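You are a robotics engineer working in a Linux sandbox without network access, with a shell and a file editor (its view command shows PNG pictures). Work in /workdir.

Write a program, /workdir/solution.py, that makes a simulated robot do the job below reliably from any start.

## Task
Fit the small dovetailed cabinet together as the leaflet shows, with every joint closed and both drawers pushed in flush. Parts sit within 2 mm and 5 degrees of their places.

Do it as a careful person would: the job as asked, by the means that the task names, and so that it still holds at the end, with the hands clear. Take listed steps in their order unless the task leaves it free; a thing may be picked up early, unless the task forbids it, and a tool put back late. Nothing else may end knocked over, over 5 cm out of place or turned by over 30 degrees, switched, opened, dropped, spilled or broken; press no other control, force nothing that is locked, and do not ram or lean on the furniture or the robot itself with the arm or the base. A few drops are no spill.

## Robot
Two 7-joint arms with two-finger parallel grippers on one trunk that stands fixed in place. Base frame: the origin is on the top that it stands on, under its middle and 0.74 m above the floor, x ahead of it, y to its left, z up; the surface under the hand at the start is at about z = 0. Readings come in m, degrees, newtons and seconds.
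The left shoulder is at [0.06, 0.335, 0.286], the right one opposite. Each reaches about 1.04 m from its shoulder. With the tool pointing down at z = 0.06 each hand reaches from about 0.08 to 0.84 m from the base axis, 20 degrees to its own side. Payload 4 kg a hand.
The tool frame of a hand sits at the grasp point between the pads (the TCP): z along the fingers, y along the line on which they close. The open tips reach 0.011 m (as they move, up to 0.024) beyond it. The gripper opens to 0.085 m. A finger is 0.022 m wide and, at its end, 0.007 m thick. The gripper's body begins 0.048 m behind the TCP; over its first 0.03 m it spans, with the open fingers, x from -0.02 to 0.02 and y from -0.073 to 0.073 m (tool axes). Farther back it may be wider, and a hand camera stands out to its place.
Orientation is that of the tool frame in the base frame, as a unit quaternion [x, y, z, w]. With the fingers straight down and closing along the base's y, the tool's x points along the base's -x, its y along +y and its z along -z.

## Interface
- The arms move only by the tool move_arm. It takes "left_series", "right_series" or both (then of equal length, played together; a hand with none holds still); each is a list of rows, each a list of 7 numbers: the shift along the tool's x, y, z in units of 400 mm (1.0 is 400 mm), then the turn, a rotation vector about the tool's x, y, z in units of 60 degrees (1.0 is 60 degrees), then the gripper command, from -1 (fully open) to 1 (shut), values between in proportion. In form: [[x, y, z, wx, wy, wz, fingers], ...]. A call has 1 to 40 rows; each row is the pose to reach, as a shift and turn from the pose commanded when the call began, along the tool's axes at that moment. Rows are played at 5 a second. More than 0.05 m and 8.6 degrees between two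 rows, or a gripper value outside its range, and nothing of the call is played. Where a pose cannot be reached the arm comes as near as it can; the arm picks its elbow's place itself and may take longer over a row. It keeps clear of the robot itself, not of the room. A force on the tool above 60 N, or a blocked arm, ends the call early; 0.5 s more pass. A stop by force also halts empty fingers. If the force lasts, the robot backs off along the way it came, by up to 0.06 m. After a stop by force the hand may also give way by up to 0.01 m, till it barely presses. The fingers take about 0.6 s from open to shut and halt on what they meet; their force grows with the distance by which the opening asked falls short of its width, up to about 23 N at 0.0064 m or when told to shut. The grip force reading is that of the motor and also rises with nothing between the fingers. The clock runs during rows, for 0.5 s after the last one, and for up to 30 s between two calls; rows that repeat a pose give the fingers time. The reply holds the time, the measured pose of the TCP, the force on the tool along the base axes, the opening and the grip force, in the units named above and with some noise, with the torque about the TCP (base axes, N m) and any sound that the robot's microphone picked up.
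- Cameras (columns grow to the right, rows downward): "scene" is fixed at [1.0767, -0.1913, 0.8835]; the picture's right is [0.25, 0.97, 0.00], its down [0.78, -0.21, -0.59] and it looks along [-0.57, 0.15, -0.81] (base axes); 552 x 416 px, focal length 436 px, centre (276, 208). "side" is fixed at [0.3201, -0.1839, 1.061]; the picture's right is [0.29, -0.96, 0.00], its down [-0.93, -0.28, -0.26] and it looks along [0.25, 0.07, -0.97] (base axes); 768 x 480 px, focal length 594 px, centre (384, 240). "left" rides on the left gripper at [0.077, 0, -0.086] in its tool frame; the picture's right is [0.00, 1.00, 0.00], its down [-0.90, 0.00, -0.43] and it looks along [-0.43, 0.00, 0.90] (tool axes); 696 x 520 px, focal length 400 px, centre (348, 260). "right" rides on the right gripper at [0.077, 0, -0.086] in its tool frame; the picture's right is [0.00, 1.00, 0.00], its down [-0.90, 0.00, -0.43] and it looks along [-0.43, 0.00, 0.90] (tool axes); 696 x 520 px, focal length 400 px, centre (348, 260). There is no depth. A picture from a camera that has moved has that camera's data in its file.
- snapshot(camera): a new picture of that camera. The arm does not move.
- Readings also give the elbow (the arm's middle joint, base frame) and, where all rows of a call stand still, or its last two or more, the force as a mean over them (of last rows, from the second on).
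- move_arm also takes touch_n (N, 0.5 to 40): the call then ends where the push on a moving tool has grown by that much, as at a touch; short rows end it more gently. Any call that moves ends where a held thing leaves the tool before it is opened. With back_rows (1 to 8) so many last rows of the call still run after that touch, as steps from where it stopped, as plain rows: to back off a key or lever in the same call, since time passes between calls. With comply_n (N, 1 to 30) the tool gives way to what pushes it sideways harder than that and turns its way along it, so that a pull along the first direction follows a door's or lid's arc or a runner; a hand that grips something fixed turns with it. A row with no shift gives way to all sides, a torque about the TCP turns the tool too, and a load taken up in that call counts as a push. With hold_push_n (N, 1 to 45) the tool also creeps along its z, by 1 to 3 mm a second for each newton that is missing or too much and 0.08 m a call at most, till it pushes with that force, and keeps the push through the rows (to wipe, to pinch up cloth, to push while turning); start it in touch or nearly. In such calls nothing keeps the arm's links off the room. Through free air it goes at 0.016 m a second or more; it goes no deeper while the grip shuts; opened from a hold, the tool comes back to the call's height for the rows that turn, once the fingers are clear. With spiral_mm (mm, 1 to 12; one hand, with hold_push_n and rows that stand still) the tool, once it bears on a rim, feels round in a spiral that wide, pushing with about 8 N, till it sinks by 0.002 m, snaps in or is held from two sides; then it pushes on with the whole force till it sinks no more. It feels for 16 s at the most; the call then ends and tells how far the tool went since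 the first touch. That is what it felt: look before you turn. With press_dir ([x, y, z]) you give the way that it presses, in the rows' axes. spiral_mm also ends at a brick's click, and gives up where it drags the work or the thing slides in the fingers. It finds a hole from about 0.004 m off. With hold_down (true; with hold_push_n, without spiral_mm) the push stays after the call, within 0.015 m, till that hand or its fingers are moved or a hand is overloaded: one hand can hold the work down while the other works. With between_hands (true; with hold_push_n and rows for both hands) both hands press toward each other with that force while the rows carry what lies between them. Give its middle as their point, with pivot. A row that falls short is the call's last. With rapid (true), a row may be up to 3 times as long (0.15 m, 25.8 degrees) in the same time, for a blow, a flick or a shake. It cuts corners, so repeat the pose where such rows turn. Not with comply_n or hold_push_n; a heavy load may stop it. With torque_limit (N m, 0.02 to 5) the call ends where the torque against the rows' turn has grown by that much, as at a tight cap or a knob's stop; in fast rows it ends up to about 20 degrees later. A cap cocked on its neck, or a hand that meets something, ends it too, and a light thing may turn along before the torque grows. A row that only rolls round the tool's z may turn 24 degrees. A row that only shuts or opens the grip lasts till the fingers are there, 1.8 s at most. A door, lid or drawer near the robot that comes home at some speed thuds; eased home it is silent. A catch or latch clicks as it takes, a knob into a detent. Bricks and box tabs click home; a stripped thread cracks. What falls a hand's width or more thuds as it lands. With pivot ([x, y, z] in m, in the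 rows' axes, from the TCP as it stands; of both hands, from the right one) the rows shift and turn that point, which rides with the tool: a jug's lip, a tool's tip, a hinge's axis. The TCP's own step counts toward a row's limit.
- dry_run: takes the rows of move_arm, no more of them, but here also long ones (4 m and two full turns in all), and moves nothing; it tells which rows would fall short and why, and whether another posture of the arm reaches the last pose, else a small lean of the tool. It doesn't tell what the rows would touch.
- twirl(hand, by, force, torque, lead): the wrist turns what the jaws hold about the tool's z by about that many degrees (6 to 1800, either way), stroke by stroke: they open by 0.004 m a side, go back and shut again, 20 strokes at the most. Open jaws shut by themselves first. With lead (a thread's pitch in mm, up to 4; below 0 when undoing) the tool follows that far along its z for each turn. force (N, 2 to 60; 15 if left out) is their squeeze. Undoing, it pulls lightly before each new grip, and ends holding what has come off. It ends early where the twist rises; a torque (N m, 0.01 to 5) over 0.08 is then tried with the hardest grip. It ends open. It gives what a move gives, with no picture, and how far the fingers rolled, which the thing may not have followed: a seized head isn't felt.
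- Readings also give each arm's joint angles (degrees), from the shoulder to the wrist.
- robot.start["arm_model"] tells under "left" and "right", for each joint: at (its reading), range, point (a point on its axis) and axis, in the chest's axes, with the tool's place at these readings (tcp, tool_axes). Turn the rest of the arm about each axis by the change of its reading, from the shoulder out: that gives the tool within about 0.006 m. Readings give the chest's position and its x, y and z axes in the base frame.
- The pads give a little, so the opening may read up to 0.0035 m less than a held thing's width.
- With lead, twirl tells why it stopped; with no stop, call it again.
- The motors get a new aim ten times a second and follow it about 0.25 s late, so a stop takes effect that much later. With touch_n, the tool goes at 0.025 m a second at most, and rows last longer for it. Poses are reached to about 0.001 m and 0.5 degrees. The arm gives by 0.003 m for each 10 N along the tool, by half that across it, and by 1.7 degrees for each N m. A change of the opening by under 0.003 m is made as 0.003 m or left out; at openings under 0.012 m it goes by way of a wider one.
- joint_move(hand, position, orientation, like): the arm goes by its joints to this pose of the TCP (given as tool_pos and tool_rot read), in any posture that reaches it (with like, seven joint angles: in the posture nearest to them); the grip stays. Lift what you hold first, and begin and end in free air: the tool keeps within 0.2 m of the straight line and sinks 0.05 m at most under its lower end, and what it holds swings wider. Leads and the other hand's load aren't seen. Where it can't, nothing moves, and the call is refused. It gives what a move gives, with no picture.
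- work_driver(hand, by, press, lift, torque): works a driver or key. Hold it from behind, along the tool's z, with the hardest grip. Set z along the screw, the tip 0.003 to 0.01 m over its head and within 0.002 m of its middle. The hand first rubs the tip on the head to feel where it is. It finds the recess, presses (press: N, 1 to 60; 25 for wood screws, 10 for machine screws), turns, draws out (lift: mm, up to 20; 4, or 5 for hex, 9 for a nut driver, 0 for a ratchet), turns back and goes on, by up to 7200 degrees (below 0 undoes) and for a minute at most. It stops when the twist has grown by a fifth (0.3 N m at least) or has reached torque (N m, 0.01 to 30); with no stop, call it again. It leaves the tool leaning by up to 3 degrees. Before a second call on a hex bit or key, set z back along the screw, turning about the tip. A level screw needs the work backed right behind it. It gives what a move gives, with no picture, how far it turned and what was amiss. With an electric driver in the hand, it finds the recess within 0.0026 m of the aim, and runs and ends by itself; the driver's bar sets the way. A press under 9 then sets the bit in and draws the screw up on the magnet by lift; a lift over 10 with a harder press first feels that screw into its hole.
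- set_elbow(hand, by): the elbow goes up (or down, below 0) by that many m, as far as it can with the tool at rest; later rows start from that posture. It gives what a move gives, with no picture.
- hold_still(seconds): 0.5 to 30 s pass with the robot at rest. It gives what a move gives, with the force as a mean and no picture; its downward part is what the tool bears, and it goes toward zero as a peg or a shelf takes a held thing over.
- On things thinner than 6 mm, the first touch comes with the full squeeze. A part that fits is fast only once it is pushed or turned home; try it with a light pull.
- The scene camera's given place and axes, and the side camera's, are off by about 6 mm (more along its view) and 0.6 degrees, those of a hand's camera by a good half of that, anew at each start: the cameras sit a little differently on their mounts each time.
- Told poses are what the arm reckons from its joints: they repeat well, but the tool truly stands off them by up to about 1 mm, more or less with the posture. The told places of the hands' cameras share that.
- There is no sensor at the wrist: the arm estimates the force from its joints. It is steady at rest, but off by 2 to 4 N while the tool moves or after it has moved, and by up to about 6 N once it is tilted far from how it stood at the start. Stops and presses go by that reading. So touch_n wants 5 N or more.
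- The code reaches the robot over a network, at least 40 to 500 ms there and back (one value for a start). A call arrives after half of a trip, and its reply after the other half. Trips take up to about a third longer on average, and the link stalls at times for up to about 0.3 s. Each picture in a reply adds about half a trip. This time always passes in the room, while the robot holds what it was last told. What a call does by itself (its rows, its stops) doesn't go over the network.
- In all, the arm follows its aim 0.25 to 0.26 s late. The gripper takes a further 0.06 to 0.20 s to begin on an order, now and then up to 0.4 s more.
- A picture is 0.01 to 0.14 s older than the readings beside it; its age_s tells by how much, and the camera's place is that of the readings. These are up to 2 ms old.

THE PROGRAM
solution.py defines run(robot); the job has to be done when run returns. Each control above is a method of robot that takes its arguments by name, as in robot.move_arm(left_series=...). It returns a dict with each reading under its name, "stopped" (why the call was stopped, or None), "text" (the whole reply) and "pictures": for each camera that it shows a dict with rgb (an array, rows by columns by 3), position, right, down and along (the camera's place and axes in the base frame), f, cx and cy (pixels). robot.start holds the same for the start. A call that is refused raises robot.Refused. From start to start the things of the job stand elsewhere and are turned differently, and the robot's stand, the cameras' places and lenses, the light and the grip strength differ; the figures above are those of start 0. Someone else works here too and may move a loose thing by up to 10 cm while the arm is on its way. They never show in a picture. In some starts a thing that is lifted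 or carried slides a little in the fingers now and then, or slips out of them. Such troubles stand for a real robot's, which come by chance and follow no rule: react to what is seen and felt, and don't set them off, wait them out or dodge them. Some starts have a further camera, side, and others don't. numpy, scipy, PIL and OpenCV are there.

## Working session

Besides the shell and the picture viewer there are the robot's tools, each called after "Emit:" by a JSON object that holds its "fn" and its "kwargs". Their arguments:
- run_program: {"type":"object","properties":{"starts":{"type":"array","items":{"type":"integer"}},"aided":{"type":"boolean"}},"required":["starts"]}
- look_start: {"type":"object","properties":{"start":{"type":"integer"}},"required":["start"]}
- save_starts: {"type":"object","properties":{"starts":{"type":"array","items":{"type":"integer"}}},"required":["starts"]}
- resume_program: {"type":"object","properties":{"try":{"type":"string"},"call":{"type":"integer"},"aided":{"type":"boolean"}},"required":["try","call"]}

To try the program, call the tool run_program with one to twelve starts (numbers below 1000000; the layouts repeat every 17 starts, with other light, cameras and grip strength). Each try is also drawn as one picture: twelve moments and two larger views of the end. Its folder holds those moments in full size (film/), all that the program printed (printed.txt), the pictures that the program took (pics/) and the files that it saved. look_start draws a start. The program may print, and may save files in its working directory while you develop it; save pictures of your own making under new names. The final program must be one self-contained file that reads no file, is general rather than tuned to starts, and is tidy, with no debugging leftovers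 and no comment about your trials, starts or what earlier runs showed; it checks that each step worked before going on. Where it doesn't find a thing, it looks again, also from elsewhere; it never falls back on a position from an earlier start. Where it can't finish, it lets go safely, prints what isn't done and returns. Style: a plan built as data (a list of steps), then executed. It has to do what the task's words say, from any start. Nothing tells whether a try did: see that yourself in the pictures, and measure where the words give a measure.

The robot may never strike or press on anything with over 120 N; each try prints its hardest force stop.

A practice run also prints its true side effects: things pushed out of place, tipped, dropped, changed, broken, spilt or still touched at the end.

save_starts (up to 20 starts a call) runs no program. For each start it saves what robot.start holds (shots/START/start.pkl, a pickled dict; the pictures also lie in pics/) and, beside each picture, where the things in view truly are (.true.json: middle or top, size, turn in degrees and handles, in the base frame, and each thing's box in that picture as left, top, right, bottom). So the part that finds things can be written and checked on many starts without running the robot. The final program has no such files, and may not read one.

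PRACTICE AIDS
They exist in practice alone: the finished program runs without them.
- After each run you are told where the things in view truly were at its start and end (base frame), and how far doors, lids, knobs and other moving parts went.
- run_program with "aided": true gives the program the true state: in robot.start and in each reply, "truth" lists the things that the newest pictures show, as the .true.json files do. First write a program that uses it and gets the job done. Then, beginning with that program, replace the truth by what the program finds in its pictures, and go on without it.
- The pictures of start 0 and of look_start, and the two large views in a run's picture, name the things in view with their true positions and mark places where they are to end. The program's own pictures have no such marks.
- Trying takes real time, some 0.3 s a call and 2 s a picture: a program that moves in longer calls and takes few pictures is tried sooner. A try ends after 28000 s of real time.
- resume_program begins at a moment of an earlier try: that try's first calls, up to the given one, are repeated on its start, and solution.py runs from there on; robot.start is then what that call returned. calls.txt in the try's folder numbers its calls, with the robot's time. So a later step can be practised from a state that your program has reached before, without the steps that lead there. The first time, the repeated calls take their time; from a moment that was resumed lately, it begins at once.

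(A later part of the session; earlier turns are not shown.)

```bash
cd /workdir; cat src/a_shapes.py src/b_vision.py
```

```text
"""Fit the dovetailed cabinet together with two arms and their hand cameras.

Lengths are in mm, angles in degrees, forces in N and poses are 4 x 4 matrices in the base frame.
The cabinet's own axes are x along its length, y toward its back and z up.
"""
import contextlib
import copy
import functools
import itertools
from collections import namedtuple

import cv2
import numpy as np
from numpy.linalg import inv, norm
from scipy.sparse.csgraph import dijkstra
from scipy.spatial import cKDTree
from scipy.spatial.transform import Rotation


class Trouble(Exception):
    """An action could not be done or did not have its effect."""


def first(candidates):
    """The first candidate that is something, or None."""
    return next(filter(None, candidates), None)


# ---------------------------------------------------------------------------------- poses

X, Y, Z = np.eye(3)


def frame(position, axes=np.eye(3)):
    result = np.eye(4)
    result[:3, :3], result[:3, 3] = axes, position
    return result


def pose(x=0., y=0., z=0., rx=0., ry=0., rz=0.):
    return frame((x, y, z), Rotation.from_rotvec((rx, ry, rz), degrees=True).as_matrix())


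def twist(motion):
    """The six numbers that pose() turns into this motion."""
    return np.r_[motion[:3, 3], Rotation.from_matrix(motion[:3, :3]).as_rotvec(degrees=True)]


def gap(first, second):
    """Distance and angle between two poses."""
    change = twist(inv(first) @ second)
    return norm(change[:3]), norm(change[3:])


def carry(motion, points):
    return points @ np.swapaxes(motion[..., :3, :3], -1, -2) + motion[..., None, :3, 3]


def unit(vectors):
    return vectors / np.maximum(norm(vectors, axis=-1, keepdims=True), 1e-9)


def spin(axis, angles):
    """Rotations about a coordinate axis by angles in radians."""
    i, j = (axis + 1) % 3, (axis + 2) % 3
    result = np.zeros(np.shape(angles) + (3, 3))
    result[..., axis, axis] = 1
    result[..., i, i] = result[..., j, j] = np.cos(angles)
    result[..., j, i], result[..., i, j] = np.sin(angles), -np.sin(angles)
    return result


def rigid(axes):
    return Rotation.from_matrix(axes).as_matrix()


# --------------------------------------------------------------------------------- shapes

TABLE, WALNUT, MAPLE, CHERRY, BLACK, OAK, PAPER, OTHER = range(8)


class Prism:
    """A convex solid through some outlines, each given with its level along one axis."""

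    def __init__(self, sections, material, axis=2, rounded=False):
        count, bands = len(sections[0][1]), len(sections) - 1
        self.corners = np.vstack([np.insert(np.array(outline, float), axis, level, axis=1) for level, outline in sections])
        self.material, self.rounded, self.faces, self.edges = material, rounded, [], []
        for base, i in itertools.product(range(0, bands * count, count), range(count)):
            a, b = base + i, base + (i + 1) % count
            self.faces.append([a, b, b + count, a + count])
            self.edges += [(a, b, a, a - count if base else -2), (b, b + count, a, b)]
        self.edges += [(a + count, b + count, a, -1) for a, b, *_ in self.faces[-count:]]
        self.faces += [list(range(count)), list(range(-count, 0))]
        a, b, c = self.corners[[face[:3] for face in self.faces]].transpose(1, 0, 2)
        normals = unit(np.cross(b - a, c - a))
        normals *= np.sign((normals * (a - self.corners.mean(0))).sum(1))[:, None]
        self.planes = np.c_[normals, (normals * a).sum(1)]

    def edge_samples(self, step):
        """For each sample its place, the stretch of edge that it stands for, and the normals on either side."""
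        for number, (a, b, first, second) in enumerate(self.edges):
            start, whole = self.corners[a], self.corners[b] - self.corners[a]
            count = int(max(norm(whole) / step + 1, 0 if self.rounded else min(norm(whole), 4)))
            for share in (np.arange(count) + 0.5) / count:
                yield (start + share * whole, whole / count, self.planes[first, :3], self.planes[second, :3]), number

    def face_samples(self, step):
        for index, face in enumerate(self.faces):
            corners, normal = self.corners[face], self.planes[index, :3]
            axes = np.array([unit(corners[1] - corners[0]), np.cross(normal, unit(corners[1] - corners[0]))])
            others = np.delete(self.planes, index, axis=0)
            for offset in itertools.product(*(spaced(size - 2, step) for size in np.ptp(corners @ axes.T, axis=0))):
                point = corners.mean(0) + offset @ axes
                if (others[:, :3] @ point < others[:, 3] - 0.1).all():
                    yield point, normal


def spaced(length, step):
    count = max(1, int(length / step) + 1)
    return (np.arange(count) - (count - 1) / 2) * step


def drawn_out(outline, levels, material, **options):
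    return Prism([(level, outline) for level in levels], material, **options)


def block(xs, ys, zs, material):
    return drawn_out([(xs[0], ys[0]), (xs[1], ys[0]), (xs[1], ys[1]), (xs[0], ys[1])], zs, material)


def circle(u, v, radius):
    return [(u + radius * np.cos(a), v + radius * np.sin(a)) for a in np.radians(np.arange(15, 360, 30))]


def both(half):
    return -half, half


class Shape:
    """Prisms joined into one body, with sample points on its creases and on its faces."""

    def __init__(self, prisms, step=2., boxes=None):
        most = max(len(prism.planes) for prism in prisms)
        self.planes = np.array([np.resize(prism.planes, (most, 4)) for prism in prisms])
        self.boxes = np.array(boxes or [(prism.corners.min(0), prism.corners.max(0)) for prism in prisms])
        self.corners = np.vstack([prism.corners for prism in prisms])
        self.low, self.high = self.boxes[:, 0].min(0), self.boxes[:, 1].max(0)
        self.materials = np.array([prism.material for prism in prisms])

        edges = [(sample, number * len(prisms) + index, prism.rounded)
                 for index, prism in enumerate(prisms) for sample, number in prism.edge_samples(step)]
        samples, line, rounded = (np.array(values) for values in zip(*edges))
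        point, stretch, first, second = samples.transpose(1, 0, 2)
        along = unit(stretch)
        ring = np.array([self.material_at(point + 0.1 * (np.cos(a) * first + np.sin(a) * np.cross(along, first)))
                         for a in np.radians(np.arange(22.5, 360, 45))])
        air = (ring < 0).sum(0)
        flat = (air == 4) & ((ring == ring.max(0)).sum(0) == 4) & ~rounded
        keep = (air > 0) & (air < 8) & ~flat
        self.edge, self.stretch, self.line, self.rounded = point[keep], stretch[keep], line[keep], rounded[keep]
        self.flanks = np.stack([first, second], axis=1)[keep]

        faces = [(sample, prism.material) for prism in prisms for sample in prism.face_samples(2 * step)]
        point, normal = np.array([sample for sample, _ in faces]).transpose(1, 0, 2)
        keep = self.material_at(point + 0.01 * normal) < 0
        self.face, self.facing = point[keep], normal[keep]
        self.material = np.array([material for _, material in faces])[keep]

    def material_at(self, points):
        inside = (np.einsum('spi,ni->nsp', self.planes[..., :3], points) < self.planes[..., 3]).all(2)
        return np.where(inside, self.materials, -1).max(1)

    def hides(self, points, eye):
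        """Which points the body hides from an eye, all in its own frame."""
        rays, centre = eye - points, (self.low + self.high) / 2
        share = (((centre - points) * rays).sum(1) / (rays * rays).sum(1)).clip(0, 1)
        near = norm(points + share[:, None] * rays - centre, axis=1) < norm(self.high - centre)
        normals, offsets = self.planes[..., :3], self.planes[..., 3] - 0.05
        heights = offsets - np.einsum('spi,ni->nsp', normals, points[near])
        slopes = normals @ eye - offsets + heights + 1e-9
        enter = np.where(slopes < 0, heights / slopes, 0).max(2).clip(0, None)
        leave = np.where(slopes > 0, heights / slopes, 1).min(2).clip(None, 1)
        near[near] = (leave - enter > 1e-4).any(1)
        return near


def board(groove_floor):
    """Bottom or top: a walnut board with two tails at each end and a groove that stops short of the back."""
    prisms = [block(both(4.55), (19.55, 30), both(5), WALNUT), block(both(4.55), (-30, 19.55), groove_floor, WALNUT)]
    for sx in both(1):
        prisms.append(block((sx * 4.55, sx * 59.6), both(30), both(5), WALNUT))
        for sy in both(1):
            tail = np.array([(59.6, 6.05), (70, 4.25), (70, 25.75), (59.6, 24.05)]) * (sx, sy)
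            prisms.append(drawn_out(tail, both(5), WALNUT))
    return prisms


def holes(y, top):
    return [drawn_out(circle(x, y, 3.5), (top - 1, top + 0.02), OTHER) for x in both(22)]


def side():
    prisms = [block(both(5), (-30, 19.45), both(19.9), MAPLE), block(both(5), (24.1, 30), both(19.9), MAPLE),
              block((-0.9, 5), (19.45, 24.1), both(19.9), MAPLE)]
    for heights in ((19.9, 29.65), (-29.65, -19.9)):
        prisms.append(drawn_out([(-5, -5.45), (5, -3.8), (5, 3.8), (-5, 5.45)], heights, MAPLE))
        prisms += [drawn_out([(-5, s * 24.6), (5, s * 26.1), (5, s * 30), (-5, s * 30)], heights, MAPLE) for s in both(1)]
    return prisms


def drawer():
    prisms = [block(both(27.55), (-18, -12.15), both(19.5), CHERRY), block(both(23.55), (26.3, 30), both(19.5), MAPLE),
              block(both(23.55), (-12.15, 26.3), (-19.5, -15.5), OTHER),
              drawn_out(circle(0, 0, 6.1), (-30.4, -25), OTHER, axis=1, rounded=True),
              drawn_out(circle(0, 0, 2.3), (-25, -18), OTHER, axis=1, rounded=True)]
    for s in both(1):
        wall = [(s * 27.25, -12.15), (s * 27.25, 29), (s * 26.25, 30), (s * 23.55, 30), (s * 23.55, -12.15)]
        prisms.append(drawn_out(wall, both(19.5), MAPLE))
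    return prisms


def handle():
    def section(radius):
        centres = [(3, 11.5), (-3, 11.5), (-3, 7.5), (3, 7.5)]
        return [(y + radius * np.cos(a), z + radius * np.sin(a)) for quarter, (y, z) in enumerate(centres)
                for a in np.radians(90 * quarter + np.array([0, 30, 60, 90]))]

    ends = [(-36, 0.3), (-35.6, 1.5), (-34.5, 2.6), (-33, 3)]
    prisms = [Prism([(x, section(radius)) for x, radius in ends + [(-x, radius) for x, radius in ends[::-1]]],
                    BLACK, axis=0, rounded=True)]
    for x in both(22):
        prisms += [Prism([(-7.3, circle(x, 0, 5.55)), (4.5, circle(x, 0, 4.5))], BLACK, rounded=True),
                   drawn_out(circle(x, 0, 2.9), (-14.5, -7.3), MAPLE, rounded=True)]
    return prisms


def jig():
    stops = [block((s * 71.3, s * 84.6), both(18.2), (9, 15), MAPLE) for s in both(1)]
    return stops + [block(both(100.5), both(60.5), (0, 9), OAK), block(both(42.3), (31.3, 44.6), (9, 15), MAPLE)]


def leaflet():
    return [drawn_out([(-96.5, 0), (-94.5, 0), (59, 265), (57, 265)], both(210), PAPER, axis=0)]


SHAPES = {
    'jig': Shape(jig()),
    'wide rack': Shape([block(both(80), both(42), (0, 18), OAK)]),
    'long rack': Shape([block(both(80), (-64, 20), (0, 18), OAK)] + holes(-44, 18)),
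    'leaflet': Shape(leaflet(), step=6., boxes=[[(-210, -97 + 0.58 * z, 0), (210, 97, z + 15)] for z in range(0, 265, 15)]),
    'wall': Shape([block(both(2000), (0, 500), both(2000), OTHER)], step=2000.),
    'bottom': Shape(board((-5, 1.65))),
    'side': Shape(side()),
    'back panel': Shape([block(both(63.5), both(1.9), both(19.85), CHERRY)]),
    'divider': Shape([block(both(3.85), both(24.3), both(22.8), CHERRY)]),
    'top': Shape(board((-1.65, 5)) + holes(0, 5)),
    'handle': Shape(handle()),
    'drawer': Shape(drawer()),
}


class Thing:
    """Something on the table. Its rest is a pose in which it lies level, wherever that is.

    It may stand in a fixture, and it has a home in the cabinet once it is fitted.
    """

    def __init__(self, kind, at, rest=np.eye(4)):
        self.kind, self.shape, self.pose, self.rest = kind, SHAPES[kind], at, rest
        self.fixture = self.home = None
        self.doubtful = self.front_known = False

    @property
    def centre(self):
        return self.pose[:3, 3]

    def surrounds(self, point):
        local = carry(inv(self.pose), point)
        return ((local > self.shape.boxes[:, 0].min(0) - 3) & (local < self.shape.boxes[:, 1].max(0) + 3)).all()

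    @contextlib.contextmanager
    def moved_to(self, at):
        """Think of the thing as lying somewhere else for a while."""
        real, self.pose = self.pose, at
        try:
            yield
        finally:
            self.pose = real

    def hides(self, points, eye):
        local = carry(inv(self.pose), np.vstack([points, eye]))
        return self.shape.hides(local[:-1], local[-1])

    def levelled(self):
        """Its pose without any error in height and tilt."""
        axes = (self.pose @ inv(self.rest))[:3, :3]
        heading = np.degrees(np.arctan2(axes[1, 0] - axes[0, 1], axes[0, 0] + axes[1, 1]))
        return frame((*self.centre[:2], self.rest[2, 3]), (pose(rz=heading) @ self.rest)[:3, :3])


# --------------------------------------------------------------------------------- vision

CAMERA = pose(76.9, 0, -86.3, ry=-25.5) @ pose(rz=90)

# Upward faces against the table: mean and spread of log(red / green), log(blue / green) and log(green).
COLOURS = {
    TABLE: ((0, 0, 0), (.03, .04, .25)),
    WALNUT: ((.115, .095, -.42), (.04, .05, .18)),
    MAPLE: ((-.10, .08, .38), (.04, .04, .14)),
    CHERRY: ((.18, .02, -.17), (.045, .05, .16)),
    BLACK: ((-.11, .22, -.80), (.06, .07, .25)),
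    OAK: ((-.04, .05, -.13), (.025, .03, .22)),
    PAPER: ((-.18, .24, .40), (.04, .04, .18)),
}

Group = namedtuple('Group', 'things frame spread')
Group.__doc__ = """Things that may be off together, and by how much along and about the axes of a frame."""


class Lens:
    """What a hand camera's told data leave out: how it sits on its mount and how bright edges bleed."""

    def __init__(self):
        self.origin, self.mount, self.bleed = np.zeros(3), np.eye(4), -0.15
        self.table_colour, self.calibrated = None, False


class View:
    """A picture from a hand camera, with the parts of it that the robot covers masked out."""

    def __init__(self, picture, lens):
        axes = rigid(np.array([picture[name] for name in ('right', 'down', 'along')]).T)
        self.told, self.lens = frame(1000 * np.array(picture['position']) - lens.origin, axes), lens
        self.hand = self.told @ inv(CAMERA)
        self.focal, self.middle = picture['f'], np.array([picture['cx'], picture['cy']]) - 0.5
        self.rgb = np.asarray(picture['rgb'], np.float32) / 255
        self.light = cv2.GaussianBlur(self.rgb ** 2.2, (0, 0), 0.6)
        self.free = np.zeros(self.rgb.shape[:2], np.uint8)
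        self.free[5:-5, 5:-5] = 1

    @property
    def pose(self):
        return self.told @ self.lens.mount

    def likeness(self):
        """For each material a picture of how well each pixel has its colour, from 0 to 1."""
< truncated lines 349-415 >
...32)
            result.append(cv2.GaussianBlur(cv2.dilate(clear, np.ones((5, 5))), (0, 0), 2.5))
        return np.array(result)

    def rough_match(self, shape, poses):
        """For many poses of a shape at once, roughly what share of its edges the picture has."""
        index = np.random.default_rng(0).permutation(len(shape.edge))
        index = index[np.bincount(shape.line)[shape.line[index]] * np.linspace(0, 1, len(index)) < 3]
        edge, stretch, flanks = shape.edge[index], shape.stretch[index], shape.flanks[index]
        eyes = (inv(poses) @ self.pose)[:, :3, 3]
        facing = np.einsum('nfi,pi->pnf', flanks, eyes) > (flanks * edge[:, None]).sum(2)
        pixels, ends = (self.project(carry(poses, points))[0] for points in (edge, edge + stretch))
        seen = np.where(shape.rounded[index], facing.sum(2) == 1, facing.any(2)) & (self.pick(self.free, pixels) > 0)
        turn = np.round(np.arctan2(*np.moveaxis((ends - pixels) * (-1, 1), -1, 0)) * 8 / np.pi).astype(int) % 8
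        columns, rows = np.moveaxis((pixels + 0.5).astype(int).clip(0, np.array(self.free.shape[::-1]) - 1), -1, 0)
        return (seen * self.ridges[turn, rows, columns]).sum(1) / (seen.sum(1) + 0.05 * len(index))

    def nearest_edges(self, pixels, normals, reach):
        """For each sample: how far along its normal the likeliest edge lies, its strength and its contrast."""
        steps = np.arange(-reach - 1, reach + 1.01, 0.5)
        profile = 0
        for aside in range(-2, 3):
            spots = (pixels + aside * normals[:, ::-1] * (1, -1))[:, None] + steps[:, None] * normals[:, None]
            profile = profile + cv2.remap(self.light, spots.astype(np.float32), None, cv2.INTER_CUBIC) / 5
        shade = 255 * profile.clip(0, None) ** (1 / 2.2)
        slope, strength = (norm(values[:, 2:] - values[:, :-2], axis=2) for values in (profile, shade))
        steps, rows = steps[1:-1], np.arange(len(pixels))
        peak = np.pad((slope[:, 1:-1] >= slope[:, :-2]) & (slope[:, 1:-1] > slope[:, 2:]), ((0, 0), (1, 1)))
        merit = peak * np.sqrt(strength) * np.exp(-(steps / reach) ** 2)
        best = merit.argmax(1).clip(1, len(steps) - 2)
        before, at, after = (slope[rows, best + k] for k in (-1, 0, 1))
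        offset = steps[best] + 0.25 * (before - after) / np.minimum(before - 2 * at + after, -1e-9)
        behind, ahead = (shade[rows, (best + k).clip(0, len(steps) + 1)].mean(1) for k in (-2, 4))
        found = merit.max(1) > 0
        return offset * found, strength[rows, best] * found, (ahead - behind) / (ahead + behind + 1)


def crowded(pixels, normals):
    """Which samples have a different edge so close beside them that the two blur together."""
    first, second = cKDTree(pixels).query_pairs(4., output_type='ndarray').T
    result = np.zeros(len(pixels), bool)
    for one, other in ((first, second), (second, first)):
        across = abs(((pixels[other] - pixels[one]) * normals[one]).sum(1))
        result[one[(across > 0.3) & (across < 3.2) & (abs((normals[one] * normals[other]).sum(1)) > 0.7)]] = True
    return result


def fit(views, groups, scenery, reaches=(8, 5, 3, 2, 2), lens=None):
    """Move the groups, and if given the lens, till the things' edges lie on the edges in the views."""
    things = list(dict.fromkeys(thing for group in groups for thing in group.things))
    blockers = list(dict.fromkeys(things + list(scenery)))
    spreads = [value for group in groups for value in group.spread] + [6, 6, 8, .6, .6, .6, .3] * bool(lens)
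    prior, total = 1 / np.square(spreads), np.zeros(len(spreads))
    for count, reach in enumerate(reaches):
        if count % 2 == 0:
            sight = {(view, thing): view.edges_in_sight(thing, blockers) for view in views for thing in things}
        parts = [part for view in views for part in edge_equations(view, things, sight, groups, reach, lens)]
        if not parts:
            return
        slopes, offsets, trust = (np.concatenate(values) for values in zip(*parts))
        change = np.zeros(len(total))
        for softness in np.linspace(reach, max(reach / 5, 0.35), 8):
            weighted = slopes.T * trust / (1 + ((offsets - slopes @ change) / softness) ** 2)
            change = np.linalg.solve(weighted @ slopes + np.diag(prior), weighted @ offsets - prior * total)
        total += change
        for index, group in enumerate(groups):
            motion = group.frame @ pose(*change[6 * index:6 * index + 6]) @ inv(group.frame)
            for thing in group.things:
                thing.pose = motion @ thing.pose
        if lens:
            lens.mount, lens.bleed = lens.mount @ pose(*change[-7:-1]), lens.bleed + change[-1]


def edge_equations(view, things, sight, groups, reach, lens):
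    """How each unknown moves each edge sample along its normal, how far it should move, and its weight."""
    shown = [thing for thing in things if len(sight[view, thing])]
    if not shown:
        return
    owner = np.repeat(np.arange(len(shown)), [len(sight[view, thing]) for thing in shown])
    points, pixels, normals, weights = (np.concatenate(values) for values in
                                        zip(*(view.outline(thing, sight[view, thing]) for thing in shown)))
    offsets, strength, contrast = view.nearest_edges(pixels, normals, reach)
    local = view.project(points)[1]
    pull = np.c_[normals, -(normals * local[:, :2]).sum(1) / local[:, 2]] * view.focal / local[:, 2:]
    columns = []
    for group in groups:
        member = np.array([thing in group.things for thing in shown])[owner, None]
        push = member * (pull @ view.pose[:3, :3].T @ group.frame[:3, :3])
        columns += [push, np.radians(np.cross(carry(inv(group.frame), points), push))]
    if lens:
        columns += [-pull, -np.radians(np.cross(local, pull)), -contrast[:, None]]
    trust = 12 * weights * ((strength - 3) / 12).clip(0, 1) * np.where(crowded(pixels, normals), 0.1, 1)
    yield np.hstack(columns), offsets + view.lens.bleed * contrast, trust


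class Pattern:
    """The colours that some things show from above, in a frame on the table under their most telling patch."""

    def __init__(self, *things):
        points, normals, materials = (np.concatenate(values) for values in zip(*(
            (carry(thing.pose, thing.shape.face), thing.shape.facing @ thing.pose[:3, :3].T, thing.shape.material)
            for thing in things)))
        up = (normals[:, 2] > 0.45) & (materials != OTHER)
        for thing in things:
            up[up] = ~thing.hides(points[up], 5000 * Z)
        points, normals, materials = points[up], normals[up], materials[up]
        self.key = next(material for material in (PAPER, WALNUT, CHERRY, BLACK, MAPLE) if material in materials)
        patch, slope = points[materials == self.key], unit(normals[materials == self.key].mean(0))
        anchor = patch[norm(patch - patch.mean(0), axis=1).argmin()]
        self.height, self.size = anchor[2], np.sqrt(np.linalg.eigvalsh(np.cov(patch.T)).clip(1, None))[1:]
        random, count, foot = np.random.default_rng(0), int(50 + self.size[0]), anchor * (1, 1, 0)
        around = patch[random.integers(len(patch), size=5000)] + random.normal(0, 4 + self.size[0] / 8, (5000, 3))
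        around -= np.outer((around - anchor) @ slope, slope)
        self.border = around[cKDTree(patch).query(around)[0] > 5 + self.size[0] / 15][:count] - foot
        self.patches = [(material, random.permutation(points[materials == material])[:count] - foot)
                        for material in set(materials.tolist())]
        self.things = [(thing.kind, frame(-foot) @ thing.pose) for thing in things]

    def match(self, views, places):
        """How well the pictures have the pattern at each place (x, y, heading), from 0 to 1."""
        axes, score = spin(2, np.radians(places[:, 2])), 1
        for material, points in self.patches + [(None, self.border)]:
            points, agreed, shown = points @ axes.transpose(0, 2, 1) + (places * (1, 1, 0))[:, None], 0, 0
            for view in views:
                pixels = view.project(points)[0]
                alike = view.pick(view.likeness[self.key if material is None else material], pixels)
                free = view.pick(view.free, pixels)
                agreed, shown = agreed + free * (1 - alike if material is None else alike), shown + free
            share = np.where(shown, agreed / np.maximum(shown, 1), 0.03).sum(1) / np.where(shown, 1, 0.2).sum(1)
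            score = score * share ** (1 if material in (None, self.key) else 0.5)
        return score

    def seeds(self, view, scenery, pitch):
        """Points at the pattern's height where the picture has its telling colour."""
        rows, columns = np.nonzero((view.likeness[self.key] > 0.35) & (view.free > 0))
        rays = np.c_[(np.c_[columns, rows] - view.middle) / view.focal, np.ones(len(rows))] @ view.pose[:3, :3].T
        rays = rays[rays[:, 2] < -0.3]
        points = view.pose[:3, 3] + rays * ((self.height - view.pose[2, 3]) / rays[:, 2:])
        points = points[np.unique(np.round(points[:, :2] / pitch), axis=0, return_index=True)[1]]
        return points[view.sees(points, scenery)]

    def guesses(self, views, scenery, centre, radius, count=5):
        """The things as they would stand at the best few distinct places within a radius."""
        random, pitch = np.random.default_rng(0), max(2.5, self.size[0] / 4)
        seeds = np.vstack([self.seeds(view, scenery, pitch) for view in views])[:, :2]
        seeds = random.permutation(seeds[norm(seeds - centre[:2], axis=1) < radius])[:2000]
        headings = np.arange(0, 360, 15) + random.uniform(0, 15, (len(seeds), 1))
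        places = np.c_[np.repeat(seeds, 24, axis=0), headings.ravel()]
        scores = self.match(views, places)
        for _ in range(count):
            if scores.max(initial=0) < 0.05:
                return
            best = places[scores.argmax()]
            scores[(norm((places - best)[:, :2], axis=1) < 3 * pitch + self.size[1] / 2)
                   & (np.cos(np.radians(places[:, 2] - best[2])) > 0.8)] = 0
            for scale in (1.5, 1, 0.6, 0.35, 0.2):
                tries = best + scale * random.normal(0, (pitch, pitch, 7), (200, 3))
                best = tries[self.match(views, tries).argsort()[-8:]].mean(0)
            yield [Thing(kind, pose(*best[:2], rz=best[2]) @ offset, offset) for kind, offset in self.things]


def edge_grade(views, things, scenery):
    """The share of the things' edges in sight that the pictures confirm."""
    blockers, confirmed, shown = list(dict.fromkeys(things + scenery)), 0, 0.5
    for view, thing in itertools.product(views, things):
        if len(index := view.edges_in_sight(thing, blockers)):
            _, pixels, normals, weights = view.outline(thing, index)
            offsets, strength, _ = view.nearest_edges(pixels, normals, 2)
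            confirmed += weights @ (((strength - 3) / 6).clip(0, 1) * np.exp(-(offsets / 1.2) ** 2))
            shown += weights.sum()
    return confirmed / shown


def hunt(views, thing, poses, spread, scenery, count=8):
    """Put the thing at the one of many poses that the views confirm best once it is fitted; returns that grade.

    Of poses that look alike, the one nearest to where the thing was wins.
    """
    def remoteness(at):
        return 0.004 * norm(carry(at, landmarks) - was, axis=-1).mean(-1)

    landmarks = np.array([thing.shape.low, thing.shape.high, thing.shape.low * (1, -1, 1)])
    was = carry(thing.pose, landmarks)
    scores = np.concatenate([sum(view.rough_match(thing.shape, batch) for view in views)
                             for batch in np.array_split(poses, len(poses) // 1000 + 1)]) - remoteness(poses)
    corners, found = carry(poses, landmarks), []
    for _ in range(count):
        best = scores.argmax()
        scores[abs(corners - corners[best]).max((1, 2)) < 3] = -np.inf
        thing.pose = poses[best]
        fit(views, [Group([thing], frame(thing.centre, views[0].hand[:3, :3]), spread)], scenery)
        found.append((edge_grade(views, [thing], scenery), thing.pose))
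    grade, thing.pose = max(found, key=lambda entry: entry[0] - remoteness(entry[1]))
    return grade


def tilt_to_fit(views, thing, grade, scenery):
    """Let a thing lie askew if the views confirm that clearly better than its grade so far; returns the grade then."""
    level = thing.pose
    fit(views, [Group([thing], frame(thing.centre), (4, 4, 3, 8, 8, 5))], scenery, (8, 5, 3, 2, 2))
    if (askew := edge_grade(views, [thing], scenery)) > grade + 0.1:
        thing.rest = thing.pose
        return askew
    thing.pose = level
    return grade


def notch_shade(view, board):
    """How bright a board's front edge is where a groove would come out, against the wood on either side."""
    points = [carry(board, np.array([(x + aside, -30, z) for x in (-2.5, -1, 1, 2.5) for z in (-3.6, -3.2, -2.8)])) for aside in (0, -10, 10)]
    middle, left, right = (cv2.remap(view.light, view.project(patch)[0][None].astype(np.float32), None, cv2.INTER_LINEAR).mean((0, 1)) ** (1 / 2.2) for patch in points)
    return np.array([middle, left, right]) * 255


def colour_grade(views, things, scenery):
    """How well the things' upward faces have their colours, and how much of what is around them is table."""
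    blockers, own, around = list(dict.fromkeys(things + scenery)), [], []
    ring = things[0].centre * (1, 1, 0) + np.insert(circle(0, 0, norm(things[0].shape.high) + 15), 2, 0, axis=1)
    for view in views:
        alike = view.likeness.transpose(1, 2, 0)
        around += list(view.pick(alike, view.project(ring[view.sees(ring, blockers)])[0])[:, [TABLE, OAK]].max(1))
        for thing in things:
            up = (thing.shape.facing @ thing.pose[2, :3] > 0.45) & (thing.shape.material != OTHER)
            points = carry(thing.pose, thing.shape.face[up])
            seen = view.sees(points, blockers)
            own += list(view.pick(alike, view.project(points[seen])[0])[np.arange(seen.sum()), thing.shape.material[up][seen]])
    return (sum(own) + 1) / (len(own) + 2), (sum(around) + 0.5) / (len(around) + 1)


def detect(patterns, views, scenery, centre=np.zeros(3), radius=1150., spread=(8, 8, 4, .5, .5, 5)):
    """The things of whichever pattern fits the views best, or None if none fits well."""
    best, found = 0.6, None
    for pattern in patterns:
        for things in pattern.guesses(views, scenery, centre, radius):
            for reaches in ((4, 3, 2), (14, 10, 6, 3, 2)):
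                fit(views, [Group(things, frame(things[0].centre), spread)], scenery, reaches)
                own, around = colour_grade(views, things, scenery)
                grade = edge_grade(views, things, scenery) * min(1, own / 0.7) ** 0.5 * min(1, around / 0.4)
                if grade > best and not any(other.surrounds(things[0].centre) for other in scenery):
                    best, found = grade, [copy.copy(thing) for thing in things]
    return found
```

```bash
cd /workdir; sed -n 44,118p src/b_vision.py; cat src/c_arms.py
```

```text
    def likeness(self):
        """For each material a picture of how well each pixel has its colour, from 0 to 1."""
        red, green, blue = np.log(cv2.GaussianBlur(self.rgb, (0, 0), 0.7) + 0.015).transpose(2, 0, 1)
        colour = np.dstack([red - green, blue - green, green])
        if self.lens.table_colour is None:
            shown, table = colour[self.free > 0][::7], np.array([0.25, -0.32, -0.72])
            for width in (2, 2, 1.5, 1, 1):
                weights = np.exp(-np.square((shown - table) / (width * np.array([.06, .06, .5]))).sum(1))
                table = np.average(shown, axis=0, weights=weights + 1e-12)
            self.lens.table_colour = table
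        colour -= self.lens.table_colour
        alike = np.float32([np.exp(-np.square((colour - mean) / spread).sum(2) / 8) for mean, spread in COLOURS.values()])
        alike[PAPER] = cv2.morphologyEx(alike[PAPER], cv2.MORPH_CLOSE, np.ones((41, 41), np.uint8))
        return alike

    def project(self, points):
        local = (points - self.pose[:3, 3]) @ self.pose[:3, :3]
        return local[..., :2] / np.maximum(local[..., 2:], 1) * self.focal + self.middle, local

    def mask(self, spheres):
        for *centre, radius in spheres:
            ray = centre - self.pose[:3, 3]
            if unit(ray) @ self.pose[:3, 2] > 0.3 and norm(ray) > 1.5 * radius:
                across = unit(np.cross(ray, self.pose[:3, 0]))
                ring = centre + np.array(circle(0, 0, radius * 1.1 + 1.5)) @ [across, np.cross(unit(ray), across)]
                cv2.fillConvexPoly(self.free, self.project(ring)[0].clip(-9999, 9999).astype(np.int32), 0)

    def unmask(self, polygon):
        cv2.fillConvexPoly(self.free[:-4], self.project(polygon)[0].round().astype(np.int32), 1)

    @staticmethod
    def pick(image, pixels):
        columns, rows = np.moveaxis((pixels + 0.5).astype(int), -1, 0)
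        return image[rows.clip(0, image.shape[0] - 1), columns.clip(0, image.shape[1] - 1)]

    def sees(self, points, things):
        seen = self.pick(self.free, self.project(points)[0]) > 0
        seen &= points[:, 2] > -3
        for thing in things:
            seen[seen] = ~thing.hides(points[seen], self.pose[:3, 3])
        return seen

    def edges_in_sight(self, thing, things):
        """Indices of the thing's edge samples that show; of round parts only the outline does."""
        shape = thing.shape
        rays = unit((inv(thing.pose) @ self.pose)[:3, 3] - shape.edge)
        facing = np.einsum('nfi,ni->nf', shape.flanks, rays)
        index = np.flatnonzero((~shape.rounded | (facing.prod(1) < 0)) & (abs((rays * unit(shape.stretch)).sum(1)) < 0.97))
        return index[self.sees(carry(thing.pose, shape.edge[index]), things)]

    def outline(self, thing, index):
        """Edge samples in the base frame and in the picture, their normals there, and their weights.

        A long edge counts for no more than a short one, since it is off as a whole if it is off at all.
        """
        points, line = carry(thing.pose, thing.shape.edge[index]), thing.shape.line[index]
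        pixels = self.project(points)[0]
        stretch = self.project(points + thing.shape.stretch[index] @ thing.pose[:3, :3].T)[0] - pixels
        lengths = norm(stretch, axis=1)
        return points, pixels, unit(stretch)[:, ::-1] * (1, -1), lengths / np.bincount(line, lengths)[line].clip(20, None)

    def ridges(self):
        """For eight directions a picture of how near each pixel is to a clear edge with that normal, from 0 to 1."""
        shade = cv2.GaussianBlur(255 * self.rgb, (0, 0), 1)
        across, down, result = cv2.Sobel(shade, -1, 1, 0) / 8, cv2.Sobel(shade, -1, 0, 1) / 8, []
        for angle in np.arange(8) * np.pi / 8:
            normal, along = (norm(across * np.cos(a) + down * np.sin(a), axis=2) for a in (angle, angle + np.pi / 2))
            clear = ((normal - 1.5 * along - 2) / 5).clip(0, 1).astype(np.float32)
            result.append(cv2.GaussianBlur(cv2.dilate(clear, np.ones((5, 5))), (0, 0), 2.5))
        return np.array(result)

    def rough_match(self, shape, poses):
# ----------------------------------------------------------------------------------- arms

FULL_OPENING = 85.
MARGIN = 18.
HOVER = 65.
SLIDES = np.array([pose(x, 0, z, ry=turn) for x, z, turn in
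                   itertools.product(np.arange(-15, 16, 1.5), np.arange(-9, 22, 1.5), np.arange(-54, 55, 3))])
PARKED = np.array([0., -5, 0, 60, 0, 60, 0])
SWIVELS = np.array(list(itertools.product(np.arange(-90, 91, 10), both(1), both(1))), float).T
MAST = np.array([(0, 0, 25, 62), (0, 0, 60, 55), (50, 0, 85, 30), (-50, 0, 85, 35), (-100, 0, 85, 35), (-130, 0, 850, 130)]
                + [(*point, 26) for point in np.linspace((-10, 0, 84), (-155, 0, 690), 20)], float)


def fingertip(width):
    """How far the tips reach beyond the tool point at this opening."""
    return 11 + 57.15 * (np.sqrt(1 - (width / 114.3 - 0.103) ** 2) - 0.767)


def hand_spheres(width):
    """The hand as spheres (x, y, z, radius) in the tool frame."""
    tip, pad = fingertip(width), width / 2
    finger = [(x, pad + 3.3, tip - back, 3.3) for x in (-7.7, -2.6, 2.6, 7.7) for back in (3.3, 9)]
    finger += [(x, pad + 6.3, tip - back, 6.3) for x in both(4.7) for back in (12, 19, 26, 33)]
    finger += [(x, pad + 24, tip - 47, 10) for x in both(5)]
    finger += [(x, *point, 8) for x in (-11.5, 0, 11.5) for point in np.linspace((pad + 8, tip - 42), (13, -80), 4)]
    finger += [(0, *point, 15) for point in np.linspace((pad + 24, tip - 55), (52 + width / 8, -66 - width / 5), 3)]
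    body = [(0, y, -68, 20) for y in (-20, 0, 20)] + [(0, 0, z, 41) for z in (-125, -160, -200, -240)]
    body += [(-42, y, z, 19) for y in both(8) for z in (-95, -112)] + [(83, 0, -100, 24), (55, 0, -117, 14)]
    body += [(62, y, -156, 26) for y in both(22)]
    return np.array(finger + [(x, -y, z, radius) for x, y, z, radius in finger] + body)


def slit(width):
    """A strip beyond the hand that its camera sees between the fingers' links, in the tool frame."""
    return np.array([(-30, -1, 5), (-30, 1, 5), (-90, 1, 5), (-90, -1, 5)]) * (1, width / 2 + 1, 1)


def as_spheres(points):
    return np.insert(points, 3, 0, axis=1)


def placed(motion, spheres):
    centres = carry(motion, spheres[:, :3])
    return np.concatenate([centres, np.broadcast_to(spheres[:, 3:], centres.shape[:-1] + (1,))], axis=-1)


def clearance(spheres, things, balls=()):
    """For each row of spheres, its least distance from the table, the things and further spheres."""
    centres, radii = spheres[..., :3], spheres[..., 3]
    least = centres[..., 2] - radii
    for thing in things:
        local = carry(inv(thing.pose), centres)
        near = norm(local - local.clip(thing.shape.low, thing.shape.high), axis=-1) - radii < 60
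        local, boxes = local[near][:, None], thing.shape.boxes
        beyond = np.maximum(boxes[:, 0] - local, local - boxes[:, 1])
        distance = norm(beyond.clip(0, None), axis=-1) + beyond.max(-1).clip(None, 0)
        least[near] = np.minimum(least[near], distance.min(1, initial=99) - radii[near])
    if len(balls):
        distance, index = cKDTree(balls[:, :3]).query(centres, k=3)
        least = np.minimum(least, (distance - balls[index, 3]).min(-1) - radii)
    return least.min(-1)


class Linkage:
    """Forward and inverse kinematics of an arm whose joints roll and pitch by turns."""

    def __init__(self, model, chest):
        points, axes = 1000 * np.array(model['point'] + [model['tcp']]), unit(np.array(model['axis'] + model['tool_axes']))
        for joint in range(6, -1, -1):
            back = Rotation.from_rotvec(-model['at'][joint] * axes[joint], degrees=True).as_matrix()
            points[joint + 1:] = (points[joint + 1:] - points[joint]) @ back.T + points[joint]
            axes[joint + 1:] = axes[joint + 1:] @ back.T
        self.points, self.limits = points + 1000 * np.array(chest), np.array(model['range'])
        self.signs, self.tool_axes = np.sign(axes[:7].sum(1)), np.round(axes[7:].T)
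        self.shoulder = np.r_[self.points[0, :2], self.points[1, 2]]
        self.lengths = np.diff(self.points[1::2, 2])

    def forward(self, postures):
        """The joints' places and the tool's pose."""
        angles, axes = np.radians(postures) * self.signs, np.eye(3)
        places = [np.broadcast_to(self.points[0], angles.shape[:-1] + (3,))]
        for joint, link in enumerate(np.diff(self.points, axis=0)):
            axes = axes @ spin(2 - joint % 2, angles[..., joint])
            places.append(places[-1] + axes @ link)
        tool = np.zeros(angles.shape[:-1] + (4, 4))
        tool[..., :3, :3], tool[..., :3, 3], tool[..., 3, 3] = axes @ self.tool_axes, places[-1], 1
        return np.stack(places, axis=-2), tool

    def inverse(self, tool):
        """A posture for each entry of SWIVELS, and how far each stays from its nearest joint limit."""
        swivel, shoulder_flip, wrist_flip = np.radians(SWIVELS[0])[:, None], SWIVELS[1], SWIVELS[2]
        upper, fore, hand = self.lengths
        aim = np.tile(tool[:3, 3], (len(swivel), 1))
        for _ in range(5):
            reach = aim - hand * tool[:3, 2] - self.shoulder
            span = norm(reach, axis=1, keepdims=True).clip(upper - fore + 10, upper + fore - 0.1)
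            ahead = unit(reach)
            aside = unit(np.cross(Z, ahead))
            share = (upper ** 2 + span ** 2 - fore ** 2) / (2 * upper * span)
            up = share * ahead + np.sqrt(1 - share ** 2) * (np.cos(swivel) * np.cross(ahead, aside) + np.sin(swivel) * aside)
            angles = [np.arctan2(shoulder_flip * up[:, 1], shoulder_flip * up[:, 0]), shoulder_flip * np.arccos(up[:, 2])]
            axes = spin(2, angles[0]) @ spin(1, angles[1])
            out = np.einsum('nji,nj->ni', axes, unit(span * ahead - upper * up))
            angles += [np.arctan2(out[:, 1], out[:, 0]), np.arccos(out[:, 2])]
            rest = np.swapaxes(axes @ spin(2, angles[2]) @ spin(1, angles[3]), 1, 2) @ tool[:3, :3] @ self.tool_axes.T
            angles += [np.arctan2(wrist_flip * rest[:, 1, 2], wrist_flip * rest[:, 0, 2]),
                       wrist_flip * np.arccos(rest[:, 2, 2].clip(-1, 1)),
                       np.arctan2(wrist_flip * rest[:, 2, 1], -wrist_flip * rest[:, 2, 0])]
            postures = np.degrees(np.stack(angles, axis=1)) * self.signs
            miss = tool[:3, 3] - self.forward(postures)[0][:, -1]
            aim += miss
        room = np.minimum(postures - self.limits[:, 0], self.limits[:, 1] - postures) * (1, 2, 1, 2, 1, 2, 1)
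        return postures, np.where(norm(miss, axis=1) < 2, room.min(1), -99)

    def spheres(self, postures):
        """The moving links as spheres."""
        places = self.forward(postures)[0]
        shoulder, elbow, wrist = places[..., 1, :], places[..., 3, :], places[..., 5, :]
        centres = np.concatenate([np.linspace(shoulder, elbow, 8, axis=-2)[..., 2:, :],
                                  np.linspace(elbow, wrist, 6, axis=-2)[..., 1:, :]], axis=-2)
        return np.insert(centres, 3, 54, axis=-1)

    @property
    def column(self):
        return np.array([(*self.shoulder[:2], height, 50) for height in range(20, 240, 36)])


class Arm:
    """One arm with its gripper and camera."""

    def __init__(self, cell, name):
        self.cell, self.name, self.lens = cell, name, Lens()
        self.linkage = Linkage(cell.reading['arm_model'][name], cell.reading['chest position'])
        self.lens.origin = View(cell.reading['pictures'][name], self.lens).hand[:3, 3] - self.pose[:3, 3]
        self.aim, self.opening = self.pose, FULL_OPENING
        self.held = self.grip = self.anchor = self.span = None
        self.trail, self.dead_ends = [], []

    def read(self, what):
        return np.array(self.cell.reading[f'{self.name}_{what}'], float)

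    @property
    def posture(self):
        return self.read('joint angles')

    @property
    def width(self):
        return 1000 * float(self.read('width'))

    @property
    def pose(self):
        return frame(1000 * self.read('tool_pos'), Rotation.from_quat(self.read('tool_rot')).as_matrix())

    @property
    def parked(self):
        return self.pose[2, 3] > 700

    @property
    def load(self):
        return self.held and (self.held, self.grip)

    @property
    def spheres(self):
        return np.vstack([self.linkage.spheres(self.posture), placed(self.pose, hand_spheres(self.width))])

    def call(self, control, **arguments):
        """Use a control of the robot; returns why it stopped early, if it did."""
        try:
            self.cell.reading = getattr(self.cell.robot, control)(**arguments)
        except self.cell.robot.Refused as refusal:
            raise Trouble(f'the {self.name} arm refused {control}: {refusal}') from refusal
        if part := self.held:
            part.pose = self.pose @ self.grip
            if self.width < self.span - 2.5:
                self.held, self.aim, part.front_known = None, self.pose, False
                part.pose = part.rest = frame((*part.centre[:2], part.shape.high[2]), part.pose[:3, :3])
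                raise Trouble(f'the {part.kind} slipped out of the {self.name} hand')
        return self.cell.reading['stopped']

    def look(self):
        view = View(self.cell.robot.snapshot(camera=self.name)['pictures'][self.name], self.lens)
        view.mask(np.vstack([self.spheres, self.cell.rest_of_robot(self)]))
        view.unmask(carry(view.hand, slit(self.width)))
        if self.held:
            self.held.pose = view.hand @ self.grip
        return view

    def line(self, goal, step=15., **options):
        """Move the tool straight to a pose, by about step in each row; returns why it stopped early, if it did."""
        start, change = self.aim, twist(inv(self.aim) @ goal)
        count = int(np.ceil(max(norm(change[:3]), 3 * norm(change[3:])) / step).clip(1, 39))
        shares = np.minimum(np.arange(1, count + 2) / count, 1)
        rows = np.insert(np.outer(shares, change / np.repeat((400, 60), 3)), 6, 1 - 2 * self.opening / FULL_OPENING, axis=1)
        stop = self.call('move_arm', **{f'{self.name}_series': rows.tolist()}, **options)
        self.aim = goal
        if stop:
            done = twist(inv(start) @ self.pose) @ change / max(change @ change, 1e-6)
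            self.aim = start @ pose(*np.clip(done, 0, 1) * change)
            if gap(self.aim, self.pose)[0] > 5:
                self.aim = self.pose
        return stop

    def fingers(self, opening):
        self.opening = float(np.clip(opening, 0, FULL_OPENING))
        self.line(self.aim)

    def advance(self, goal, step):
        """Feel straight ahead into a tight place, and remember the way out."""
        self.trail.append(self.aim)
        if stop := self.line(goal, step, touch_n=9):
            raise Trouble(f'the {self.name} hand met something: {stop}')

    def back_out(self, keep=0):
        while len(self.trail) > keep:
            goal = self.trail.pop()
            if gap(self.aim, goal)[0] > 0.5 and (stop := self.line(goal, 8)):
                raise Trouble(f'the {self.name} hand does not come away: {stop}')

    def take(self, part, grip):
        self.held, self.grip, self.anchor, self.span, part.fixture = part, grip, grip, self.width, None

    def let_go(self):
        self.held, self.trail = None, [self.aim @ pose(z=-HOVER)]
        self.fingers(self.width + 12)
        self.back_out()

    def follow(self, view):
        """Measure how the held part sits in the fingers, where it may have slid."""
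        part, things = self.held, self.cell.things
        part.pose = view.hand @ self.anchor
        fit([view], [Group([part], view.hand, (.5, .3, .5, .3, .5, .3))], things, (4, 3, 2, 2))
        grade, still = edge_grade([view], [part], things), part.pose
        if grade < 0.8:
            slid = hunt([view], part, view.hand @ SLIDES @ self.anchor, (2, .3, 2, .3, 3, .3), things)
            if slid > grade + 0.1:
                grade, self.anchor = slid, inv(view.hand) @ part.pose
            else:
                part.pose = still
        self.grip = inv(view.hand) @ part.pose
        if grade < 0.45:
            raise Trouble(f'the {part.kind} is not to be made out in the hand')

    def body(self, width, load=None):
        """The hand and what it holds, given as (thing, grip), as spheres in the tool frame."""
        spheres = hand_spheres(width)
        if load:
            points = carry(load[1], np.vstack([load[0].shape.edge[::4], load[0].shape.face[::6]]))
            spheres = np.vstack([spheres, as_spheres(points)])
        return spheres

    def room(self, postures, body):
        """For each posture the whole arm's clearance from known things, and its height over the unknown ones."""
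        spheres = np.concatenate([self.linkage.spheres(postures), placed(self.linkage.forward(postures)[1], body)], axis=-2)
        return np.c_[clearance(spheres, self.cell.obstacles(self.held), self.cell.rest_of_robot(self)),
                     (spheres[..., 2] - spheres[..., 3]).min(-1) - self.cell.floor]

    def stance(self, poses, start=None):
        """The easiest posture at the first pose from which the arm can go straight through the others, and its cost."""
        postures, room = (np.array(values) for values in zip(*map(self.linkage.inverse, poses)))
        room, jump = room.min(0), abs(np.diff(postures, axis=0)).max((0, 2), initial=0)
        way = abs(postures[0] - (self.posture if start is None else start))
        bend = abs(postures[..., [3, 5]]).min((0, 2))
        costs = (0.25 * abs(SWIVELS[0]) + 0.06 * way.max(1) + 0.02 * way.sum(1) + 0.1 * jump
                 + (25 - room).clip(0, None) + (30 - bend).clip(0, None) + (abs(postures[0, :, 0]) - 90).clip(0, None))
        tried = abs(postures[0] - np.reshape(self.dead_ends, (-1, 1, 7)))[..., :4].max(2).min(0, initial=99) < 15
        usable = np.flatnonzero((room > 7) & (jump < 50) & (bend > 12) & ~tried)
        for index in usable[costs[usable].argsort()]:
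            links = self.linkage.spheres(postures[:, index])
            if clearance(links, self.cell.obstacles(self.held), self.cell.stand).min() > 20:
                return postures[0, index], costs[index]
        return None, np.inf

    def route(self, goal):
        """Postures that lead to the goal with nothing in the way, found on a map of postures higher up; or None."""
        body, random = self.body(max(self.width, self.opening), self.load), np.random.default_rng(0)
        ends = np.array([self.posture, goal])
        wanted, places = self.room(ends, body) - 2, self.linkage.forward(ends)[1][:, :3, 3]
        nodes = list(ends)
        for scatter, share, lift in itertools.product((0, 6, 12, 20, 30), (0, 0.5, 1), (0.04, 0.1, 0.18, 0.3, 0.6, 1)):
            node = ends[0] + share * (ends[1] - ends[0]) + random.normal(0, scatter, 7)
            node[1::2] += lift * (PARKED - node)[1::2]
            nodes.append(node.clip(*(self.linkage.limits - both(5)).T))
        nodes = np.array(nodes)

        def free(postures):
            away = norm(self.linkage.forward(postures)[1][:, None, :3, 3] - places, axis=2)
            return (self.room(postures, body) > (wanted + 0.2 * away[..., None]).min(1).clip(None, MARGIN)).all(1)

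        @functools.cache
        def passable(a, b):
            postures = np.linspace(nodes[a], nodes[b], int(abs(nodes[b] - nodes[a]).max() / 1.5) + 3)
            tools = self.linkage.forward(postures)[1][:, :3, 3]
            return (norm(tools - np.linspace(tools[0], tools[-1], len(tools)), axis=1).max() < 180
                    and tools[:, 2].min() > tools[[0, -1], 2].min() - 40 and free(postures[::5]).all() and free(postures).all())

        nodes = np.vstack([ends, nodes[2:][free(nodes[2:])]])
        costs = 25 + norm(nodes[:, None] - nodes, axis=2)
        while (previous := dijkstra(costs, indices=1, return_predecessors=True)[1])[0] >= 0:
            path = [0]
            while path[-1] != 1:
                path.append(previous[path[-1]])
            if not (blocked := first(edge for edge in zip(path, path[1:]) if not passable(*sorted(edge)))):
                return list(nodes[path[1:]])
            costs[blocked] = costs[blocked[::-1]] = np.inf

    def travel(self, choose):
        """Go to the posture that choose() gives, asking again while it proves to be a dead end."""
        self.back_out()
        for _ in range(5):
            if (goal := choose()) is None:
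                raise Trouble(f'the {self.name} arm does not reach')
            if route := self.route(goal):
                break
            self.dead_ends.append(goal)
        else:
            raise Trouble(f'the {self.name} arm has no free way')
        for posture in route:
            if abs(posture - self.posture).max() < 0.5:
                continue
            tool = self.linkage.forward(posture)[1]
            stop = self.call('joint_move', hand=self.name, position=(tool[:3, 3] / 1000).tolist(), like=posture.tolist(),
                             orientation=Rotation.from_matrix(tool[:3, :3]).as_quat().tolist())
            self.aim = self.pose if stop else tool
            if stop:
                raise Trouble(f'the {self.name} arm was stopped on its way: {stop}')

    def go(self, poses):
        """Go to the first pose, in a posture from which the arm can go straight through the others."""
        self.travel(lambda: self.stance(poses)[0])

    def park(self):
        """Raise the arm out of the other one's way, turned aside as far as a wall demands."""
        if not self.parked:
            postures = np.array([(swing, *PARKED[1:6], self.posture[6].clip(-160, 160)) for swing in (0, 12, -12, 25, -25)])
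            self.travel(lambda: postures[self.room(postures, self.body(self.opening, self.load))[:, 0].clip(None, 12).argmax()])

    def viewpoint(self, target, distances, elevations, headings):
        """The easiest posture that aims the camera at the target, and its cost; earlier choices are preferred."""
        body, things, best = self.body(FULL_OPENING), self.cell.obstacles(self.held), (None, np.inf)
        for (far, distance), (low, elevation), heading in itertools.product(enumerate(distances), enumerate(elevations), headings):
            if 12 * (far + low) > best[1]:
                continue
            tool = frame(target) @ pose(rz=heading) @ pose(ry=90 + elevation) @ pose(z=-distance, rz=90) @ inv(CAMERA)
            spheres = placed(tool, body)
            if (clearance(spheres, things, self.cell.stand) > MARGIN and (spheres[:, 2] - spheres[:, 3]).min() > self.cell.floor + 10
                    and not any(thing.hides(target[None], (tool @ CAMERA)[:3, 3])[0] for thing in things if not thing.surrounds(target))):
                posture, cost = self.stance([tool])
                best = min(best, (posture, cost + 12 * (far + low)), key=lambda choice: choice[1])
        return best

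    def look_at(self, target, distances, elevations, headings=range(0, 360, 30)):
        self.travel(lambda: self.viewpoint(target, distances, elevations, headings)[0])
        self.line(self.aim)
        return self.look()
```

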